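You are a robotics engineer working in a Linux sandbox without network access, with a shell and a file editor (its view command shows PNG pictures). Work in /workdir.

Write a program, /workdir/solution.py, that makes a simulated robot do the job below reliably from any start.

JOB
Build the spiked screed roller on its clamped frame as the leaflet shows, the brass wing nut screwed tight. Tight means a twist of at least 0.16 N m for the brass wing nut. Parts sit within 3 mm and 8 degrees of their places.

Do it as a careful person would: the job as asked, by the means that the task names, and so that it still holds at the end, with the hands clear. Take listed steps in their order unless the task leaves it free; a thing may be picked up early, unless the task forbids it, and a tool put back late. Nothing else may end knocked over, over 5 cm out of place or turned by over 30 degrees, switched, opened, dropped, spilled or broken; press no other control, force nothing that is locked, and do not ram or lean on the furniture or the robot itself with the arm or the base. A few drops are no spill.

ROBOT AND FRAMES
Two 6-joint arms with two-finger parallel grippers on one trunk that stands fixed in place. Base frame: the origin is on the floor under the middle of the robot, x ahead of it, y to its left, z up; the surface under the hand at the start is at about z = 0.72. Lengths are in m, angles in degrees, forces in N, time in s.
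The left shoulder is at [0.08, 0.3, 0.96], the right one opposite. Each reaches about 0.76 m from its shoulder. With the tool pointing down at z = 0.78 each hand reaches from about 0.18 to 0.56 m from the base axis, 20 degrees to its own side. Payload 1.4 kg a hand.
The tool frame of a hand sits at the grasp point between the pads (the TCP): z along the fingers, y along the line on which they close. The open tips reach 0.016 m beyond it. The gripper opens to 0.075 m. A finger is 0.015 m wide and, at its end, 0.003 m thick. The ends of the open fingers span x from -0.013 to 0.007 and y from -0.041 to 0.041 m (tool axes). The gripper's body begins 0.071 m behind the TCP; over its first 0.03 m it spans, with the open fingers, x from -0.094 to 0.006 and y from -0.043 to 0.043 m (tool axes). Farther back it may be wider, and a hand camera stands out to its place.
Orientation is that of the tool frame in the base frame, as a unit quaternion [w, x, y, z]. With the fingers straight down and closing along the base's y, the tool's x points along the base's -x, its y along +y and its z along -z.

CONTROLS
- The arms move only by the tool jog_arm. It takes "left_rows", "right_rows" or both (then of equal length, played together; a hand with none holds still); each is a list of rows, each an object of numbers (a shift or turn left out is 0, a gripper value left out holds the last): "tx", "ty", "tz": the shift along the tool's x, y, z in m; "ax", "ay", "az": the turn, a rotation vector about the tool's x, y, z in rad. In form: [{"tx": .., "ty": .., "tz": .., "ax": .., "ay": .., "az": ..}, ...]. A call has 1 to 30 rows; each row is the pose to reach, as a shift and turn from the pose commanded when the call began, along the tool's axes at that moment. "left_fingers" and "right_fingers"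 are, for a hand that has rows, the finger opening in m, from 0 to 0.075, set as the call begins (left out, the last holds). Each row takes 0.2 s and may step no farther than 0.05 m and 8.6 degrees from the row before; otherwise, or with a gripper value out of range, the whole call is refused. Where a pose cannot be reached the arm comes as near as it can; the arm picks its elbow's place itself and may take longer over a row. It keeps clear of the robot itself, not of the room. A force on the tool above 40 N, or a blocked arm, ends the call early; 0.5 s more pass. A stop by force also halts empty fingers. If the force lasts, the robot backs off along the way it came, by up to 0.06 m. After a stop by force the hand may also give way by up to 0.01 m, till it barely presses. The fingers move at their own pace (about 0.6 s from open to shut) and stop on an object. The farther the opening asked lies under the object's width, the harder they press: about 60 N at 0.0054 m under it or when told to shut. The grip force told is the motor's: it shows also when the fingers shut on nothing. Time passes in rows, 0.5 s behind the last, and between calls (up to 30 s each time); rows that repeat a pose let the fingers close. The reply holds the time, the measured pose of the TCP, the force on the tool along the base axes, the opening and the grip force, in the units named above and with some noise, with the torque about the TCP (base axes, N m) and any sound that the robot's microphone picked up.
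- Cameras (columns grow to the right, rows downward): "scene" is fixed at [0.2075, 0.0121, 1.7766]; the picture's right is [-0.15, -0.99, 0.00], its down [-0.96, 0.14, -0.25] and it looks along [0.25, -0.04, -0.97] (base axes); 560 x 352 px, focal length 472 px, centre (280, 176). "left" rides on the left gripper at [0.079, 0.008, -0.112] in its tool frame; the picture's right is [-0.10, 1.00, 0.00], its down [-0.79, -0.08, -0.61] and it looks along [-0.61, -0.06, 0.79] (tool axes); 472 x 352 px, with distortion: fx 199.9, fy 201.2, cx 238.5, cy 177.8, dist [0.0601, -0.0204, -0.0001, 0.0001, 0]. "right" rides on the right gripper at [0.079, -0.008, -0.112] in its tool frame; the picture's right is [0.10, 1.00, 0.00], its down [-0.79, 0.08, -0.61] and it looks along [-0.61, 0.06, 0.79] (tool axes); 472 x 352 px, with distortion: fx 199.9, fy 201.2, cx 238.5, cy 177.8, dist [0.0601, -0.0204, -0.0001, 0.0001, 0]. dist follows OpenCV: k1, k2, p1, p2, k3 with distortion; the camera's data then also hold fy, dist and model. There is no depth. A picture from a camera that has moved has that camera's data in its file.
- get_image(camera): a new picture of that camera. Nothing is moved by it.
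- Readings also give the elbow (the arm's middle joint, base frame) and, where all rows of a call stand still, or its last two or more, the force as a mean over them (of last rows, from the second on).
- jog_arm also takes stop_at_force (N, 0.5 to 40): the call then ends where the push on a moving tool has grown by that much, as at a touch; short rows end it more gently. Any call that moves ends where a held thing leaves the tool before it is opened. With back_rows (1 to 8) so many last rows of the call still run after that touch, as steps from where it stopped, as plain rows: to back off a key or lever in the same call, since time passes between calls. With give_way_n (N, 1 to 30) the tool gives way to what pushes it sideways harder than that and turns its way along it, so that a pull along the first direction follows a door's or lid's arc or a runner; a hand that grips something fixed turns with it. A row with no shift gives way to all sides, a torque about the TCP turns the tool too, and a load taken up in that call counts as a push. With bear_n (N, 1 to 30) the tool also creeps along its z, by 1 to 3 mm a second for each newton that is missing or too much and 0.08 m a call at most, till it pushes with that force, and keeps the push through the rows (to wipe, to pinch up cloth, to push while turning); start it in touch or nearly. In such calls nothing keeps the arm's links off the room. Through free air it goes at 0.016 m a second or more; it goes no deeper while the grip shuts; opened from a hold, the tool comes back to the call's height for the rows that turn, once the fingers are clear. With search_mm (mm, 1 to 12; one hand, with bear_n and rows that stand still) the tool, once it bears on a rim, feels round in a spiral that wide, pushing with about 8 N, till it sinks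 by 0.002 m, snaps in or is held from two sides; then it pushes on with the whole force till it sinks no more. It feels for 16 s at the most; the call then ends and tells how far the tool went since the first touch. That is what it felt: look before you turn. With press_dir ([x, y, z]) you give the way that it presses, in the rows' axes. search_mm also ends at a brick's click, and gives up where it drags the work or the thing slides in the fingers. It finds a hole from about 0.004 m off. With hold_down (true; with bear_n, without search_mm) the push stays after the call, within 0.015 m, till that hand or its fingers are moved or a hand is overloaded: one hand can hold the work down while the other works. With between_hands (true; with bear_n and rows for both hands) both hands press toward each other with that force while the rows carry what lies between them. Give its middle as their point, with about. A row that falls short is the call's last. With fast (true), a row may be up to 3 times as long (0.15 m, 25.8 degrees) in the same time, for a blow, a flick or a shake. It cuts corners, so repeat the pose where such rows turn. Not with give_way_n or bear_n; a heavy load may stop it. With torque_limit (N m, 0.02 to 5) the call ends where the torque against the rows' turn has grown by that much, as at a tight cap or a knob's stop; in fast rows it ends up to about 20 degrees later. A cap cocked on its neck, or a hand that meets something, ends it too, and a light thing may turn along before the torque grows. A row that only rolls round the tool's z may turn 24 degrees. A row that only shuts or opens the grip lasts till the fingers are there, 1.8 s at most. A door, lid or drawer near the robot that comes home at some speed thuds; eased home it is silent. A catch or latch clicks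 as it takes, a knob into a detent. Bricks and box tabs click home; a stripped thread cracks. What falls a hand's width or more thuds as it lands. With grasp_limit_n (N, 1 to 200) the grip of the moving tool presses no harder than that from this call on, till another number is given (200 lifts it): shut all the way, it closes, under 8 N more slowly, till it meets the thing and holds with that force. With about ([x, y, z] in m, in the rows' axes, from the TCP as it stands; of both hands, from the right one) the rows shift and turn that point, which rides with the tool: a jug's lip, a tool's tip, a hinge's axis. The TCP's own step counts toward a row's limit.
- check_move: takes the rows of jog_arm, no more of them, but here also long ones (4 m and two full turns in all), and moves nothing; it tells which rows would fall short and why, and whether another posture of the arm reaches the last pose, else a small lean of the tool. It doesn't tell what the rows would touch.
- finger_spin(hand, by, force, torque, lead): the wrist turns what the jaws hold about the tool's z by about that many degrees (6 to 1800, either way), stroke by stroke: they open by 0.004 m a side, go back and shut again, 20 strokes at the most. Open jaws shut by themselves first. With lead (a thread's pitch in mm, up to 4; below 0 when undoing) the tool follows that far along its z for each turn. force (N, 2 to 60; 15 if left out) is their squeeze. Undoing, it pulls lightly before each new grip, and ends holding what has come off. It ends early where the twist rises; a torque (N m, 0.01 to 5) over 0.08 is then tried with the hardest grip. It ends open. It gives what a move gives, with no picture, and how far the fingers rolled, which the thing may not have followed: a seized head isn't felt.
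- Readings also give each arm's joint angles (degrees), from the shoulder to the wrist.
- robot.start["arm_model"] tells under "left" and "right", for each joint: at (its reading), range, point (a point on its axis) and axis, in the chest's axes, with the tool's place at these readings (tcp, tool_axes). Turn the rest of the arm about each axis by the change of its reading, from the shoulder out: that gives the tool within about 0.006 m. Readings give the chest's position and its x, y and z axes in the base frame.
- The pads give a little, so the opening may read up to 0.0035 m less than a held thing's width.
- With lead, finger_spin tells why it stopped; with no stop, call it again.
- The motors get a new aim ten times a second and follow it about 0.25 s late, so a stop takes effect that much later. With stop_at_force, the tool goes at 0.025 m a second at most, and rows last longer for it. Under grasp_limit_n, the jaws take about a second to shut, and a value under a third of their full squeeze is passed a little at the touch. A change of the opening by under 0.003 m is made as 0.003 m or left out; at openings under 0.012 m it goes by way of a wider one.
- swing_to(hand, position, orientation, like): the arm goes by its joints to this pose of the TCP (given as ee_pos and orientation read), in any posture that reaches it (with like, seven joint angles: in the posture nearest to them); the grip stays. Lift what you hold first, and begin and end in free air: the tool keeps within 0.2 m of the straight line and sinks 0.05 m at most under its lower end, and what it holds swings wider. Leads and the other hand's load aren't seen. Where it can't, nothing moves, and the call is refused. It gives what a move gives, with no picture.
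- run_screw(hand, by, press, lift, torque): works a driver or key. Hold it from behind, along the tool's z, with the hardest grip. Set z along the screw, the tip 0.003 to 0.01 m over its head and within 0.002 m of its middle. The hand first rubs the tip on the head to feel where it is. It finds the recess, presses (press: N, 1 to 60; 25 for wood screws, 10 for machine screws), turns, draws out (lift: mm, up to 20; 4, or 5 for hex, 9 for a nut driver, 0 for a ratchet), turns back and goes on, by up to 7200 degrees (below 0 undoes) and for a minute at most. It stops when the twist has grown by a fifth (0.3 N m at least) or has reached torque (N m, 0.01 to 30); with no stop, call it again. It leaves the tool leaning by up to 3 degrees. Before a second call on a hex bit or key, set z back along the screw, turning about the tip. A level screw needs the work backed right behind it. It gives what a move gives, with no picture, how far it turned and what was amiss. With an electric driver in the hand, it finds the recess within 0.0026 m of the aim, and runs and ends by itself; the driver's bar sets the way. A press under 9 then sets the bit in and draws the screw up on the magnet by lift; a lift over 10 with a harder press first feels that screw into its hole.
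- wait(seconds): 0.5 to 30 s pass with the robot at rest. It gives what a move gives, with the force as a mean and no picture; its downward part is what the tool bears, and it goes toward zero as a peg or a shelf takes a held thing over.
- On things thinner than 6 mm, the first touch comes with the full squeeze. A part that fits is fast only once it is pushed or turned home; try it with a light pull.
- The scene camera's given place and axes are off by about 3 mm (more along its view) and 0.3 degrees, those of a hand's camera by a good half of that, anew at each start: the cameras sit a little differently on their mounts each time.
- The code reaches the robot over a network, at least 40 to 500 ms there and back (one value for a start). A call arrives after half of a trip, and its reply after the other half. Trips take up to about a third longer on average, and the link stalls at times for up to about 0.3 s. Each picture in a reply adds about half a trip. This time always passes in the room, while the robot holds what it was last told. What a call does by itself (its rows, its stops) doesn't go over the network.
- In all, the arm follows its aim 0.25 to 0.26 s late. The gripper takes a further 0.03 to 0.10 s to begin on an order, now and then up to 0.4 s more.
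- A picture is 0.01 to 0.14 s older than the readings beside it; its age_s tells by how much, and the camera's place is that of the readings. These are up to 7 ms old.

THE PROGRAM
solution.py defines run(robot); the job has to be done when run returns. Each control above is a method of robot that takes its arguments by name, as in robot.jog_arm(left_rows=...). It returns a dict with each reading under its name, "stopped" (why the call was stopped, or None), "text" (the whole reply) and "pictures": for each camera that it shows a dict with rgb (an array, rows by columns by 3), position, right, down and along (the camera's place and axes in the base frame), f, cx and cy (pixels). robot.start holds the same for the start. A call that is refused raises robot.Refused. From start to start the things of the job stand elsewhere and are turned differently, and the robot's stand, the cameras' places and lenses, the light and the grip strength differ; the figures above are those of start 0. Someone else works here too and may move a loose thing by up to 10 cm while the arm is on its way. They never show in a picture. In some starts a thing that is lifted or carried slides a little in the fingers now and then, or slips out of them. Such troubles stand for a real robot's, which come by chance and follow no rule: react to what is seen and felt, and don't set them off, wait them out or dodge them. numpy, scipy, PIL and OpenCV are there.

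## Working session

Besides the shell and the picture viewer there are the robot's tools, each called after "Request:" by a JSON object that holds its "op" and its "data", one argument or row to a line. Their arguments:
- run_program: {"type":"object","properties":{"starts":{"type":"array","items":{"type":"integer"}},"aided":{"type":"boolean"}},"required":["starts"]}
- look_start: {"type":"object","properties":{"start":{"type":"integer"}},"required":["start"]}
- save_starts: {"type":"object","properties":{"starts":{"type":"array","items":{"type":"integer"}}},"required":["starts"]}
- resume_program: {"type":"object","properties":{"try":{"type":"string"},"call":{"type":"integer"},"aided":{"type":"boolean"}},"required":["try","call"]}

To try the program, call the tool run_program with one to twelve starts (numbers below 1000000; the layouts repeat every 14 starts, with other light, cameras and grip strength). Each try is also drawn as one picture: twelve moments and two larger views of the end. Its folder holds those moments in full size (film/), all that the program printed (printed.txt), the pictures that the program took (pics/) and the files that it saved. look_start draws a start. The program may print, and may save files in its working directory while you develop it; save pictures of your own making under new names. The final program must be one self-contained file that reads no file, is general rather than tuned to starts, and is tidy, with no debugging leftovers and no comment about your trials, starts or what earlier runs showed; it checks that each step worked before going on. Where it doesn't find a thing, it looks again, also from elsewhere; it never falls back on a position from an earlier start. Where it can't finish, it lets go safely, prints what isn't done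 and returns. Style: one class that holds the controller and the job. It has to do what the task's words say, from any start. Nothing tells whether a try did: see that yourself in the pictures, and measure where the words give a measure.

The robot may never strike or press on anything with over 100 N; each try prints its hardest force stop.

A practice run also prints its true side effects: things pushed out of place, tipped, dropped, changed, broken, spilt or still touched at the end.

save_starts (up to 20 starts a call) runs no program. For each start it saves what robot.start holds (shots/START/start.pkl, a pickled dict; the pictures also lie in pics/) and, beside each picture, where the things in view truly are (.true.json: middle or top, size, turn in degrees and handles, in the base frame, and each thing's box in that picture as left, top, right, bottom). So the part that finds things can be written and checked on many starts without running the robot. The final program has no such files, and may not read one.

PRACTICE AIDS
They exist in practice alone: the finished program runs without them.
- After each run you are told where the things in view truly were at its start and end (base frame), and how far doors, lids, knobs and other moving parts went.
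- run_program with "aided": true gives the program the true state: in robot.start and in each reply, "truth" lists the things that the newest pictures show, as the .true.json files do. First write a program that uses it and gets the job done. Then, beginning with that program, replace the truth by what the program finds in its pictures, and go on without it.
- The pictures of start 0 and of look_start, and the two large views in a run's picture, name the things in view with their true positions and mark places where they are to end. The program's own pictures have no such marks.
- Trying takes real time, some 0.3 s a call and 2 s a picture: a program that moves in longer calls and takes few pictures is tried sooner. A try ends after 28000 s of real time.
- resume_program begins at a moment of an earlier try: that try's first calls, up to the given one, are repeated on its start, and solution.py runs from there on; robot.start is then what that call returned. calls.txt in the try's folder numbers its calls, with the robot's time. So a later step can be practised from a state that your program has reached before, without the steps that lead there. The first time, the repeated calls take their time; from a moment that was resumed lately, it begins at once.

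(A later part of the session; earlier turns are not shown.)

```bash
cd /workdir && cat src/a_base.py src/b_ways.py src/d_plan.py
```

```text
"""Builds the spiked screed roller on its clamped frame and tightens the wing nut.

The arms are first calibrated against the parts on the table. Each part is then found by fitting
its outline to camera pictures, taken with a tilted hand, measured in the fingers and felt onto
the axle. Lengths are in m; angles are in rad unless they are written with DEG.
"""
import itertools
from types import SimpleNamespace as Record

import cv2
import numpy as np
from scipy.optimize import least_squares
from scipy.spatial.transform import Rotation

DEG = np.pi / 180
X, Y, Z = np.eye(3)
TABLE = 0.72
CHEST_FRONT = 0.115
HANDS = ("left", "right")
SIDE = {"left": 1, "right": -1}


# ---------------------------------------------------------------- geometry

def spin(axis, angle):
    """Rotation matrices about the x, y or z axis (0, 1, 2)."""
    angle = np.asarray(angle, float)
    i, j = (axis + 1) % 3, (axis + 2) % 3
    R = np.zeros(angle.shape + (3, 3))
    R[..., axis, axis] = 1
    R[..., i, i] = R[..., j, j] = np.cos(angle)
    R[..., j, i] = np.sin(angle)
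    R[..., i, j] = -R[..., j, i]
    return R


def turned(vector):
    return Rotation.from_rotvec(vector).as_matrix()


def turn_vector(R):
    return Rotation.from_matrix(R).as_rotvec()


def apply(R, v):
    return (R @ np.asarray(v, float)[..., None])[..., 0]


def back(R):
    return np.swapaxes(R, -1, -2)


def length(v):
    return np.linalg.norm(v, axis=-1)


def apart(a, b):
    """Distance as seen from above."""
    return length(np.asarray(a)[..., :2] - np.asarray(b)[..., :2])


def bearing(v):
    return np.arctan2(v[..., 1], v[..., 0])


def heading(yaw):
    return spin(2, yaw)[..., 0]


def wrap(angle, period=2 * np.pi):
    return (angle + period / 2) % period - period / 2


def at_height(p, z):
    return np.array([p[0], p[1], z])


def tool(yaw, tilt):
    """Tool axes with level jaws, the fingers pointing `tilt` from straight down toward `yaw`."""
    return spin(2, yaw) @ spin(1, np.pi - np.asarray(tilt))


def tool_yaw(R):
    return bearing(R[..., 1]) - np.pi / 2


def tool_tilt(R):
    return np.arctan2(-R[..., 2, 0], -R[..., 2, 2])


def between(start, end, step, turn_step=7 * DEG):
    """Poses on the straight way from one pose to another, without the first."""
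    (p, R), (p1, R1) = start, end
    w = turn_vector(R.T @ R1)
    n = int(max(length(p1 - p) / step, length(w) / turn_step)) + 1
    share = np.arange(1, n + 1)[:, None] / n
    return p + share * (p1 - p), R @ turned(share * w)


# ---------------------------------------------------------------- the arms

SHOULDER = {hand: np.array([0.06, 0.3 * SIDE[hand], 0.96]) for hand in HANDS}
JOINT_AXES = (2, 1, 1, 1, 0, 2)
LINKS = np.array([[0.02, 0, 0], [0, 0, 0.264], [-0.06, 0, 0.245], [0, 0, 0.074], [0, 0, 0], [0.044, 0, 0.1663]])
LOWEST = np.array([-148, -88, 14, -88, -88, -118]) * DEG
HIGHEST = np.array([148, 118, 175, 88, 88, 118]) * DEG
STIFFNESS = np.array([65, 65, 65, 8, 8, 10])

# An arm's errors: joint offsets, sag per N m, play, the mount's turn and shift, the camera's turn and shift.
ERROR_UNIT = np.repeat([DEG, DEG, DEG, DEG, 0.001, DEG, 0.001], [6, 6, 6, 3, 3, 3, 3])
ERROR_MEAN = ERROR_UNIT * np.r_[0, 0.6, 0, 0, 0, 0, 0, 0.04, 0.04, 0.33, 0.6, 0, 0, 0.03, 0, 0.08, 0.12, 0,
                                0.2, -1.0, 0, np.zeros(9)]
ERROR_SPREAD = ERROR_UNIT * np.r_[1.5, 1.5, 1.5, 4, 2, 2.5, 0, 0.05, 0.06, 0.2, 0.5, 0, 0, 0.04, 0.04, 0.15, 0.1, 0,
                                  0.5, 0.5, 0, 20, 8, 8, 0.2, 0.2, 0.2, 2, 2, 2]


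def forward(hand, q):
    """The tool's position and axes, and a point on and the direction of each joint's axis."""
    p, R = SHOULDER[hand] + np.zeros(q.shape[:-1] + (3,)), np.eye(3)
    points, axes = [], []
    for j, axis in enumerate(JOINT_AXES):
        R = R @ spin(axis, q[..., j])
        points.append(p)
        axes.append(R[..., axis])
        p = p + R @ LINKS[j]
    return p, R, np.stack(points, -2), np.stack(axes, -2)


def inverse(hand, p, R):
    """The joint angles of a pose, and how far the tightest joint is from its limit (below 0: out of reach)."""
    wrist = p - R @ LINKS[5] - SHOULDER[hand]
    swing = bearing(wrist)
    M = spin(2, -swing) @ R
    pitch = np.arctan2(M[..., 0, 2], M[..., 2, 2]) % (2 * np.pi)
    out = length(wrist[..., :2]) - LINKS[0, 0] - LINKS[3, 2] * np.sin(pitch)
    up = wrist[..., 2] - LINKS[3, 2] * np.cos(pitch)
    upper, fore = length(LINKS[1:3])
    cosine = (out ** 2 + up ** 2 - upper ** 2 - fore ** 2) / (2 * upper * fore)
    bend = np.arccos(np.clip(cosine, -1, 1))
    shoulder = np.arctan2(out, up) - np.arctan2(fore * np.sin(bend), upper + fore * np.cos(bend))
    elbow = bend + np.arctan2(-LINKS[2, 0], LINKS[2, 2])
    q = np.stack([swing, shoulder, elbow, pitch - shoulder - elbow, -np.arcsin(np.clip(M[..., 1, 2], -1, 1)),
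                  np.arctan2(M[..., 1, 0], M[..., 1, 1])], -1)
    margins = np.minimum(q - LOWEST, HIGHEST - q)
    margins[..., 2] = np.minimum(margins[..., 2], 3 * (0.995 - cosine))
    return q, margins.min(-1)


def joint_load(hand, q):
    """Roughly the torque of the arm's weight on each joint."""
    _, R, points, axes = forward(hand, q)
    masses = ((points[..., 1:3, :].mean(-2), 12, 1), (points[..., 2:4, :].mean(-2), 10, 2),
              (points[..., 4, :], 5, 3), (points[..., 4, :] + 0.06 * R[..., 2], 8, 5))
    return sum((np.cross(centre[..., None, :] - points, -weight * Z) * axes).sum(-1) * (np.arange(6) <= last)
               for centre, weight, last in masses)


def strained(hand, pose, point, force, twist=0.0):
    """Where to send the soft arm so that, if it is held at `pose`, it pushes on the point with just this force and twist."""
    p, R = pose
    _, _, points, axes = forward(hand, inverse(hand, p, R)[0])
    give = (np.cross(axes, point - points) @ force + twist * axes[:, 2]) / STIFFNESS
    return p + give @ np.cross(axes, p - points), turned(give @ axes) @ R


def corrected(hand, errors, q, p, R, load=None):
    """The true pose of something on the hand that is read as (p, R) at the joint angles q."""
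    load = joint_load(hand, q) if load is None else load
    p0, R0 = forward(hand, q)[:2]
    p1, R1 = forward(hand, q + errors[:6] + errors[6:12] * load + errors[12:18] * np.tanh(load / 0.05))[:2]
    mount = turned(errors[18:21])
    A = mount @ R1 @ back(R0)
    return SHOULDER[hand] + errors[21:24] + apply(mount, p1 - SHOULDER[hand]) + apply(A, p - p0), A @ R


def corrected_camera(hand, errors, q, p, R, load=None):
    p, R = corrected(hand, errors, q, p, R, load)
    return p + R @ errors[27:30], R @ turned(errors[24:27])


# ---------------------------------------------------------------- cameras

def make_view(camera, picture, q, opening):
    """A hand camera's picture with its lens, its pose as read, and the joint angles behind that pose."""
    u, _, vt = np.linalg.svd(np.array([picture["right"], picture["down"], picture["along"]], float).T)
    p, R = np.array(picture["position"], float), u @ vt
    return Record(camera=camera, rgb=np.asarray(picture["rgb"]), read=(p, R), p=p, R=R, q=q, opening=opening,
                  focal=np.array([picture["f"], picture.get("fy") or picture["f"]]),
                  middle=np.array([picture["cx"], picture["cy"]]),
                  lens=np.array(picture.get("dist", np.zeros(5)), float))


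def through_lens(view, local):
    depth = np.maximum(local[..., 2], 0.01)
    x, y = local[..., 0] / depth, local[..., 1] / depth
    k1, k2, p1, p2, k3 = view.lens
    r2 = np.minimum(x * x + y * y, 2.6)
    gain = 1 + r2 * (k1 + r2 * (k2 + r2 * k3))
    return np.stack([x * gain + 2 * p1 * x * y + p2 * (r2 + 2 * x * x),
                     y * gain + 2 * p2 * x * y + p1 * (r2 + 2 * y * y)], -1) * view.focal + view.middle


def project(view, points):
    return through_lens(view, (points - view.p) @ view.R)


def on_level(view, pixels, z):
    """Where the lines of sight through the pixels meet the height z."""
    K = np.array([[view.focal[0], 0, view.middle[0]], [0, view.focal[1], view.middle[1]], [0, 0, 1]])
    flat = cv2.undistortPoints(np.reshape(pixels, (-1, 1, 2)).astype(float), K, view.lens)[:, 0]
    rays = np.c_[flat, np.ones(len(flat))] @ view.R.T
    return view.p + rays * (z - view.p[2]) / np.minimum(rays[:, 2:], -1e-3)


def sample(image, pixels):
    """The image's values at a two-dimensional array of pixel positions; zero outside it."""
    return cv2.remap(image, np.asarray(pixels, np.float32), None, cv2.INTER_LINEAR)


# Survey poses: swing about the shoulder, distance from it, height, tilt, aim to the side, roll.
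SURVEY = ((-30, 0.25, 1.10, 35, -35, -35), (-30, 0.35, 1.02, 50, 0, -35), (-30, 0.45, 1.02, 50, -35, -35),
          (-30, 0.44, 1.02, 22, -35, -35), (-20, 0.33, 1.02, 12, 0, 0), (0, 0.44, 1.02, 22, 35, -35),
          (0, 0.35, 1.02, 35, 0, 35), (0, 0.44, 1.02, 22, -35, 35), (20, 0.33, 1.02, 12, 0, 0),
          (30, 0.45, 1.02, 35, 0, 35), (30, 0.45, 1.02, 50, 35, 35), (30, 0.35, 1.02, 35, 0, 0),
          (30, 0.25, 1.02, 50, 35, 35), (30, 0.25, 1.10, 35, 0, 35))


# ---------------------------------------------------------------- keeping clear

def hand_balls(hand, opening):
    """Balls (x, y, z, radius) in tool axes that stand for the fingers, palm, wrist and camera."""
    balls = [(*point, 0) for side in (-1, 1) for point in finger(opening, side)]
    balls += [(x, y, -0.07, 0.009) for x in np.linspace(-0.087, -0.003, 6) for y in np.linspace(-0.036, 0.036, 5)]
    balls += [(-0.08, 0, -0.088, 0.019)] + [(-0.044, 0, z, 0.031) for z in (-0.1, -0.12, -0.14, -0.16, -0.18)]
    balls += [(x, 0, -0.121, 0.009) for x in (0, 0.02, 0.04, 0.06)] + [(0.084, 0.008 * SIDE[hand], -0.119, 0.016)]
    return np.array(balls)


def arm_balls(hand, q):
    """The centres of balls that stand for the forearm and the wrist's motors."""
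    _, _, points, axes = forward(hand, q)
    elbow, wrist, bend = (points[:, j, None] for j in (2, 3, 4))
    return np.hstack([wrist + np.linspace(0, 0.7, 7)[:, None] * (elbow - wrist), (wrist + bend) / 2,
                      bend - np.array([[0], [0.03], [0.055]]) * axes[:, 4, None]])


def box_distance(points, low, high):
    outside = np.maximum(low - points, points - high)
    return length(outside.clip(0)) + outside.max(-1).clip(None, 0)


RADIUS = {"ring": 0.029, "disc": 0.02, "collar": 0.009, "core": 0.012, "nut": 0.02}
OWN_STRETCH = 0.3  # to either side of the frame, the table holds only the things of this job


def upright(thing):
    return thing.R[2, 2] > 0.9


def middle_of(thing):
    return thing.p + thing.R[:, 2] * HEIGHT[thing.kind] / 2


def posts_of(thing):
    """Upright cylinders (x, y, radius, bottom, top) that enclose a loose part."""
    radius, height = RADIUS[thing.kind], HEIGHT[thing.kind]
    if upright(thing):
        return [(*thing.p[:2], radius, TABLE, thing.p[2] + height)]
    return [(*(thing.p + s * thing.R[:, 2])[:2], radius, TABLE, TABLE + 2 * min(radius, thing.p[2] - TABLE))
            for s in np.linspace(0.3 * min(height, 0.02), height - 0.3 * min(height, 0.02), 2 + int(height / 0.02))]


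def posts_of_frame(frame):
    """Upright cylinders that enclose the plate, the clamp, the riser and the handle."""
    along = [(0.005, 0.045, 0, 0.006), (0.055, 0.045, 0, 0.006), (0.035, 0.026, 0, 0.028), (0.068, 0.005, 0, 0.112),
             (0.078, 0.006, 0.1, 0.118), (0.09, 0.006, 0.108, 0.119)]
    along += [(x, 0.013, 0.101, 0.127) for x in np.linspace(0.105, 0.203, 9)]
    return [(*(frame.p + x * frame.R[:, 0])[:2], radius, TABLE + bottom, TABLE + top) for x, radius, bottom, top in along]


def post_distance(points, posts):
    across = np.hypot(points[..., :1] - posts[:, 0], points[..., 1:2] - posts[:, 1]) - posts[:, 2]
    up = np.maximum(posts[:, 3] - points[..., 2:], points[..., 2:] - posts[:, 4])
    return (np.hypot(across.clip(0), up.clip(0)) + np.maximum(across, up).clip(None, 0)).min(-1)


def body_distance(points):
    """How far points are from the space about its stand, chest and shoulders that the robot keeps its hands out of."""
    return np.minimum.reduce([box_distance(points, np.array([-1, -0.434, 0]), np.array([0.168, 0.434, 0.855])),
                              box_distance(points, np.array([-1, -0.2, 0]), np.array([CHEST_FRONT, 0.2, 0.96])),
                              post_distance(points, np.array([(*p[:2], 0.06, 0, 1.018) for p in SHOULDER.values()]))])


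def spots_among(frame, things):
    """A grid of spots over the stretch of table that these things lie on, well away from its edge."""
    x, y, _ = ((np.array([frame.p] + [thing.p for thing in things]) - frame.p) @ frame.R).T
    x, y = x.clip(-0.14), y.clip(0.03 - OWN_STRETCH, OWN_STRETCH - 0.03)
    return frame.p + box(np.linspace(x.min(), x.max(), 20), np.linspace(y.min(), y.max(), 26), (0,)) @ frame.R.T


def strain(room):
    """What it costs to use poses with this much room; infinite where they cannot be used."""
    cost = (((0.025 - room.things) / 0.012).clip(0) ** 2 + ((15 * DEG - room.joints) / (8 * DEG)).clip(0) ** 2
            + ((0.016 - room.body) / 0.008).clip(0) ** 2)
    return np.where((room.things > 0.002) & (room.joints > 3 * DEG) & (room.body > -0.01), cost, np.inf)


# ---------------------------------------------------------------- ways to grip

FINGER_CORNERS = np.array([[-0.012, 0, 0.016], [0.005, 0, 0.016]])
WIDTH = {"ring": 0.0565, "disc": 0.038, "collar": 0.0166, "core": 0.019, "nut": 0.002}
WING_SPAN, WING_LEVEL, HUB_WIDTH, HUB_HEIGHT, CORE_GRIP = 0.0384, 0.0168, 0.0147, 0.0105, 0.08
KEYED = ("core", "ring", "nut")
TILTS = np.array([50, 45, 40, 35, 30, 20, 10, 0, -5, -10, -20, -25]) * DEG


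def gripping(point, R, floor):
    """Where tools with these axes stand when their fingertips are around the point and just clear of the floor."""
    pad = np.clip(-0.0035 + tool_tilt(R) / (25 * DEG) * 0.006, -0.0095, 0.0025)[..., None] * X + 0.016 * Z
    p = point - apply(R, pad)
    p[..., 2] = max(floor + 0.002, point[2] - 0.0065) - (R[..., 2, :] @ FINGER_CORNERS.T).min(-1)
    return p


def leaned(R, share=1.0):
    """The tool's axes with the far edge of what it holds raised."""
    return R @ spin(1, -share * 10 * DEG)


def around_hub(foot, R):
    """Where tools with these axes stand when the lowest corner of their fingers is beside the foot of a nut's hub."""
    return foot + 0.001 * heading(tool_yaw(R)) + 0.0022 * Z - R @ FINGER_CORNERS[1]


def stroke(foot, tilt, start, end):
    """The poses of a tool that circles the nut from one yaw to another."""
    R = tool(np.linspace(start, end, int(abs(end - start) / (6.5 * DEG)) + 2), tilt)
    return list(zip(around_hub(foot, R), R))


def turned_over(thing):
    return Record(kind=thing.kind, p=thing.p + thing.R[:, 2] * HEIGHT[thing.kind], R=thing.R @ spin(0, np.pi))


def grip_styles(thing):
    """The ways to grip a thing, each with the tool's yaws for it and what it is good for.

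    "fit": it can go straight onto the axle; "raise": it can be stood up; "shift": it can only be moved.
< truncated lines 349-387 >
..., R):
    """A thing's pose in the axes of a tool at (p, R)."""
    return Record(kind=thing.kind, p=R.T @ (thing.p - p), R=R.T @ thing.R)


def in_room(held, p, R):
    return Record(kind=held.kind, p=p + R @ held.p, R=R @ held.R)


def landed(thing):
    """How a part that is let go just above the table comes to rest."""
    axis = thing.R[:, 2]
    if axis[2] > 0.72:
        return Record(kind=thing.kind, p=at_height(thing.p, TABLE), R=spin(2, bearing(thing.R[:, 0])))
    rest = resting(thing.kind, 90, [bearing(axis) / DEG + 90], 30 * (thing.kind == "core"))[0]
    return Record(kind=thing.kind, p=at_height(middle_of(thing), TABLE) + rest.offset, R=rest.R)


def effort(start, end):
    """A measure of how long the move from one pose to another is."""
    cosine = ((start[1] * end[1]).sum((-1, -2)) - 1) / 2
    return 2 * length(end[0] - start[0]) + 0.3 * np.arccos(np.clip(cosine, -1, 1))

    # ------------------------------------------------------------ planning

    def seat(self):
        """The height at which the next part's foot comes to rest."""
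        return TABLE + AXLE_SHOULDER + sum(HEIGHT[kind] for kind in self.built if kind not in ("core", "nut"))

    def posts(self, without=None, axle=True):
        posts = posts_of_frame(self.frame) + [post for thing in self.loose if thing is not without for post in posts_of(thing)]
        if self.block is not None:
            posts += [(*self.block[:2], 0.04, TABLE, TABLE + BLOCK_HEIGHT)]
            if not (without and without.kind == "core" and upright(without)):
                posts += [(*self.block[:2], 0.005, TABLE, TABLE + 0.04)]
        if axle:
            x, y, _ = self.frame.p
            posts += [(x, y, 0.005, TABLE, TIP), (x, y, 0.029 if "ring" in self.built else 0.02, TABLE, self.seat())]
            if "core" in self.built:
                posts += [(x, y, 0.012, TABLE, CORE_TOP)]
            if "nut" in self.built:
                posts += [(x, y, 0.02, TABLE, TIP + HEIGHT["nut"])]
        return np.array(posts)

    def room(self, hand, p, R, opening, posts, held=None):
        """For each pose, how far the arm keeps from things, from its joints' limits and from the robot's body."""
        balls = hand_balls(hand, opening)
        if held:
            levels = np.linspace(0, HEIGHT[held.kind], 2 + int(HEIGHT[held.kind] / 0.02))
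            rim = np.vstack([circle(RADIUS[held.kind], z, 8) for z in levels]) @ held.R.T + held.p
            balls = np.vstack([balls, np.c_[rim, np.zeros(len(rim))]])
        arm = arm_balls(hand, inverse(hand, p, R)[0])
        points = np.hstack([balls[:, :3] @ back(R) + p[:, None], arm]).astype(np.float32)
        radii = np.r_[balls[:, 3], np.full(arm.shape[1], 0.034)]
        board = (points - self.leaflet.p) @ self.leaflet.R @ spin(1, LEAFLET_LEAN)
        beside = (points - self.frame.p) @ self.frame.R
        gaps = np.minimum.reduce([post_distance(points, posts.astype(np.float32)),
                                  box_distance(board, np.array([-0.007, -0.22, -0.1]), np.array([1, 0.22, 0.32])),
                                  np.maximum(self.cleared - abs(beside[..., 1]), beside[..., 2] - 0.021),
                                  np.where(radii > 0, beside[..., 2], 1)]) - radii
        read = self.as_read(hand, p, R)
        body = body_distance(points + (read[0] - p)[:, None]) - radii
        return Record(things=gaps.min(1), joints=inverse(hand, *read)[1], body=body.min(1))

    def burden(self, hand, ps, R, opening, posts, held=None):
        """For tools with the axes R, the strain in the worst of several places that each has to pass."""
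        cost = np.zeros(len(R))
        for p in ps:
            cost[inverse(hand, p, R)[1] < -6 * DEG] = np.inf
        for p in ps:
            able = np.isfinite(cost)
            if able.any():
                cost[able] = np.maximum(cost[able], strain(self.room(hand, p[able], R[able], opening, posts, held)))
        return cost

    def ways(self, hand, goal):
        """Clear ways from where the hand is to the goal, as lists of poses, the shortest first."""
        start, posts = self.aim[hand], self.posts()

        def room(p, R):
            return self.room(hand, p, R, self.opening(hand), posts, self.held)

        def stations(pose):
            p, R = pose
            yaw, reach = bearing(p - SHOULDER[hand]), apart(p, SHOULDER[hand])
            return [pose] + [(at_height(SHOULDER[hand] + out * heading(yaw), z), axes)
                             for z in (0.87, 0.99, 1.07) if z > p[2] - 0.03
                             for out in (reach, reach - 0.07, 0.34) for axes in (R, tool(yaw, 35 * DEG))]

        ends = np.array([start[0], goal[0]])
        at_ends = room(ends, np.array([start[1], goal[1]]))
        firsts, lasts, known = stations(start), stations(goal), {}

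        def clear(a, b, gap):
            if (id(a), id(b)) not in known:
                p, R = between(a, b, 0.02)
                known[id(a), id(b)] = room(p, R), 0.15 * length(p[:, None] - ends) - 0.004
            left, gain = known[id(a), id(b)]
            return ((left.things > (at_ends.things + gain).min(1).clip(None, gap)) & (left.joints > DEG)
                    & (left.body > (at_ends.body + gain).min(1).clip(None, gap - 0.01))).all()

        options = sorted(([start, a, b, goal] for a in firsts for b in lasts), key=lambda way: sum(map(effort, way, way[1:])))
        for gap, way in itertools.product((0.022, 0.012), options):
            if clear(start, way[1], gap) and clear(way[2], goal, gap) and clear(way[1], way[2], gap):
                yield [pose for before, pose in zip(way, way[1:]) if pose is not before] or [goal]

    def plan_fitting(self, hand, held):
        """The tool's axes for lowering the held part along the axle, and how low its foot can be brought.

        None if there are none. The nut needs room for its first clockwise stroke as well.
        """
        R = spin(2, self.key_yaw + np.arange(0, 360, 60 if held.kind == "ring" else 10) * DEG) @ held.R.T
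        lowest = max(self.seat(), TIP - (held.p[2] + 0.052) / max(-held.R[2, 2], 0.1))
        over, low = (at_height(self.frame.p, z) - R @ held.p for z in (TIP + 0.03, lowest))
        opening, posts = WIDTH[held.kind] + LEEWAY, self.posts(axle=False)
        cost = np.maximum(self.burden(hand, [low, over, low - 0.045 * heading(tool_yaw(R))], R, opening, posts),
                          self.burden(hand, [at_height(self.frame.p, TIP) - leaned(R) @ held.p], leaned(R), opening, posts))
        fall = lowest - self.seat()
        cost += fall / 0.03 + 10 * (fall > 0.075) + (wrap(tool_yaw(R) - bearing(self.frame.p - SHOULDER[hand])) / (30 * DEG)) ** 2
        if held.kind == "nut":
            cost += np.mean([np.roll(cost, k) for k in range(round(FIRST_STROKE / (10 * DEG)) + 1)], 0)
        best = (cost + effort(self.aim[hand], (over, R))).argmin()
        return Record(R=R[best], lowest=lowest, cost=cost[best]) if np.isfinite(cost[best]) else None

    def plan_turning(self):
        """The hands and tilts for turning the nut, each with the yaws between which it can swing, the widest first."""
        options = []
        for hand, tilt in itertools.product(HANDS, np.array([50, 45, 55, 60]) * DEG):
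            middle, swings = bearing(self.frame.p - SHOULDER[hand]), np.arange(0, 85, 5) * DEG
            R = tool(middle + np.r_[swings, -swings], tilt)
            room = self.room(hand, around_hub(at_height(self.frame.p, NUT_SEAT), R), R, NUT_CLEAR, self.posts(axle=False))
            free = ((room.joints > 6 * DEG) & (room.things > 0.008) & (room.body > 0.01)).reshape(2, -1)
            up, down = swings[np.maximum(free.cumprod(1).sum(1) - 1, 0)]
            options.append(Record(hand=hand, tilt=tilt, middle=middle, first=middle + up, last=middle - down))
        return sorted(options, key=lambda option: -round(min(option.first - option.last, 140 * DEG) + 0.1 * (option.hand == self.hand), 3))

    def plan_grasps(self, thing, uses=("fit", "raise", "shift")):
        """The ways to take the thing, the best first."""
        grasps, posts = [], self.posts(thing)
        lift = PEG_CLEAR if thing.kind == "core" and upright(thing) else 0.003
        for style, hand in itertools.product(grip_styles(thing), HANDS):
            if style.use not in uses:
                continue
            yaws, tilts = (a.ravel() for a in np.meshgrid(style.yaws, style.tilts))
            R, opening = tool(yaws, tilts), min(style.span + LEEWAY, WIDEST)
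            ahead = heading(yaws) * np.copysign(1, tilts)[:, None]
            p = gripping(style.point, R, TABLE)
            cost = self.burden(hand, [p, p + lift * Z], R, opening, posts) + effort(self.aim[hand], (p, R))
            able = np.flatnonzero(np.isfinite(cost))
            if not len(able):
                continue
            backs = np.array([0.0, 0.03, 0.06, -0.03])
            readies = [p[able] + max(lift, 0.025) * Z - back * ahead[able] for back in backs]
            views = [ready + 0.055 * Z - np.copysign(0.03, back) * ahead[able] for ready, back in zip(readies, backs)]
            ways = np.array([self.burden(hand, [view, ready, (view + ready) / 2, (ready + p[able]) / 2], R[able], opening, posts)
                             + 10 * abs(back) for ready, view, back in zip(readies, views, backs)])
            fittings = {}
            for n, (i, way) in enumerate(zip(able, ways.argmin(0))):
                held, use = in_hand(style.part, p[i], R[i]), style.use
                total = cost[i] + 0.5 * ways[way, n] + (tilts[i] > 47 * DEG) + style.cost
                if use == "fit":
                    key = tilts[i], thing.kind == "ring" and round(yaws[i] / DEG) % 60
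                    if key not in fittings:
                        fittings[key] = self.plan_fitting(hand, held)
                    use = "fit" if fittings[key] else "shift"
                    total += fittings[key].cost if fittings[key] else 0
                if np.isfinite(total) and use in uses:
                    grasps.append(Record(thing=thing, hand=hand, use=use, held=held, width=style.width, opening=opening,
                                         leeway=0.008 if use == "shift" else 0.004, deep=style.deep,
                                         cost=total + 12 * (use == "shift"), R=R[i], p=p[i], lift=lift,
                                         ready=readies[way][n], view=views[way][n], onward=np.zeros(3)))
        return sorted(grasps, key=lambda grasp: grasp.cost)

    def plan_drags(self, thing, manner):
        """The ways to move the thing along the table to where it can be gripped, the best first.

        "pinch": between the fingers; "hook": with a corner of the closed fingertips on it, in its bore if that is upright;
        "push": from beside it. Closed fingers may be rolled onto their side, and are then low enough to reach under the handle.
        """
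        drags, posts, middle, radius = [], self.posts(thing), middle_of(thing), RADIUS[thing.kind]
        opening, rolls, run_ups, price = {"pinch": (2 * radius + 0.008, (0,), (0,), 8),
                                          "hook": (0.0, (-45, 45), (0.002,), 11 if upright(thing) else 17),
                                          "push": (0.0, (0, -45, 45, -90, 90), radius + np.array([-0.006, 0.002, 0.01]), 11)}[manner]
        yaws, tilts, rolls, run_ups = (box(np.arange(0, 360, 10), (20, 35, 50, 62), rolls, run_ups) * [DEG, DEG, DEG, 1]).T
        R = tool(yaws, tilts) @ spin(2, rolls)
        corner = apply(R, np.outer(0.0085 * np.cos(rolls).round() - 0.0035, X) - np.outer(0.003 * np.sign(rolls), Y) + 0.016 * Z)
        own = np.array([(x, y, 0.001, TABLE, z) for x, y, z in np.vstack(SHAPES[thing.kind][0].pieces) @ thing.R.T + thing.p])
        top = 2 * middle[2] - TABLE
        moves = self.chance.permutation(self.bare_spots - at_height(middle, TABLE))
        gaps = post_distance(at_height(middle, TABLE + 0.003) + moves[:, None] * np.linspace(0, 1, 8)[:, None], posts)
        free = gaps.min(1) >= np.minimum(gaps[:, 0], radius + 0.004)
        for move, hand in itertools.product(moves[free & (abs(length(moves) - 0.075) < 0.04)][:16], HANDS):
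            above = at_height(middle, top) - np.outer(run_ups, move / length(move)) - corner
            p = {"pinch": gripping(middle, R, TABLE), "hook": above, "push": above + (TABLE + 0.002 - top) * Z}[manner]
            ready = above + 0.012 * Z
            view = ready + 0.06 * Z * np.cos(tilts)[:, None] - 0.07 * heading(yaws) * np.sin(tilts)[:, None]
            cost = self.burden(hand, [p, ready, (ready + view) / 2, view, p + move / 2, p + move, view + move], R, opening, posts)
            able = np.isfinite(cost)
            if manner != "hook" and able.any():
                cost[able] += ((0.006 - self.room(hand, p[able], R[able], opening, own).things) / 0.001).clip(0) ** 2
            i = (cost + effort(self.aim[hand], (p, R))).argmin()
            if able.any():
                place, thing.p = thing.p, thing.p + move
                then = min((grasp.cost for grasp in self.plan_grasps(thing)), default=40)
                thing.p = place
                drags.append(Record(thing=thing, hand=hand, use="drag", opening=opening, R=R[i], p=p[i], ready=ready[i], view=view[i],
                                    onward=move, press=2.5 if manner == "hook" else 0.5,
                                    cost=price + cost[i] + 0.5 * then + 20 * length(move)))
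        return sorted(drags, key=lambda drag: drag.cost)

    def plan_set_down(self, hand, held, stand_up):
        """Poses at which to let go of the held part so that it can be taken better, the best first."""
        now = self.aim[hand][1]
        rise = (tool(0, TILTS) @ held.R)[:, 2, 2]
        askew = np.arccos(rise.clip(-1, 1)) if stand_up or (now @ held.R)[2, 2] > 0.7 else abs(np.arcsin(rise.clip(-1, 1)))
        tilt = TILTS[(askew + 0.3 * abs(TILTS - tool_tilt(now))).argmin()]
        posts = self.posts()
        spots = self.bare_spots[post_distance(self.bare_spots + 0.003 * Z, posts) > RADIUS[held.kind] + 0.025]
        spots = spots[body_distance(spots) > 0.11]
        spots, yaws = spots[self.chance.integers(len(spots), size=600)], self.chance.uniform(-np.pi, np.pi, 600)
        R = tool(yaws, tilt)
        lowest = (R[0, 2] @ np.vstack([np.vstack(SHAPES[held.kind][0].pieces) @ held.R.T + held.p, FINGER_CORNERS]).T).min()
        p = spots - R @ middle_of(held)
        p[:, 2] = TABLE + 0.0015 - lowest
        cost = self.burden(hand, [p, p + 0.06 * Z], R, self.opening(hand) + LEEWAY, posts)
        options = []
        for i in np.flatnonzero(cost < np.percentile(cost[np.isfinite(cost)], 60) + 0.5)[:24] if np.isfinite(cost).any() else ():
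            onward = self.plan_grasps(landed(in_room(held, p[i], R[i])), ("fit", "raise"))
            options.append(Record(p=p[i], R=R[i], cost=cost[i] + (onward[0].cost if onward else 100)))
        return sorted(options, key=lambda option: option.cost)
```

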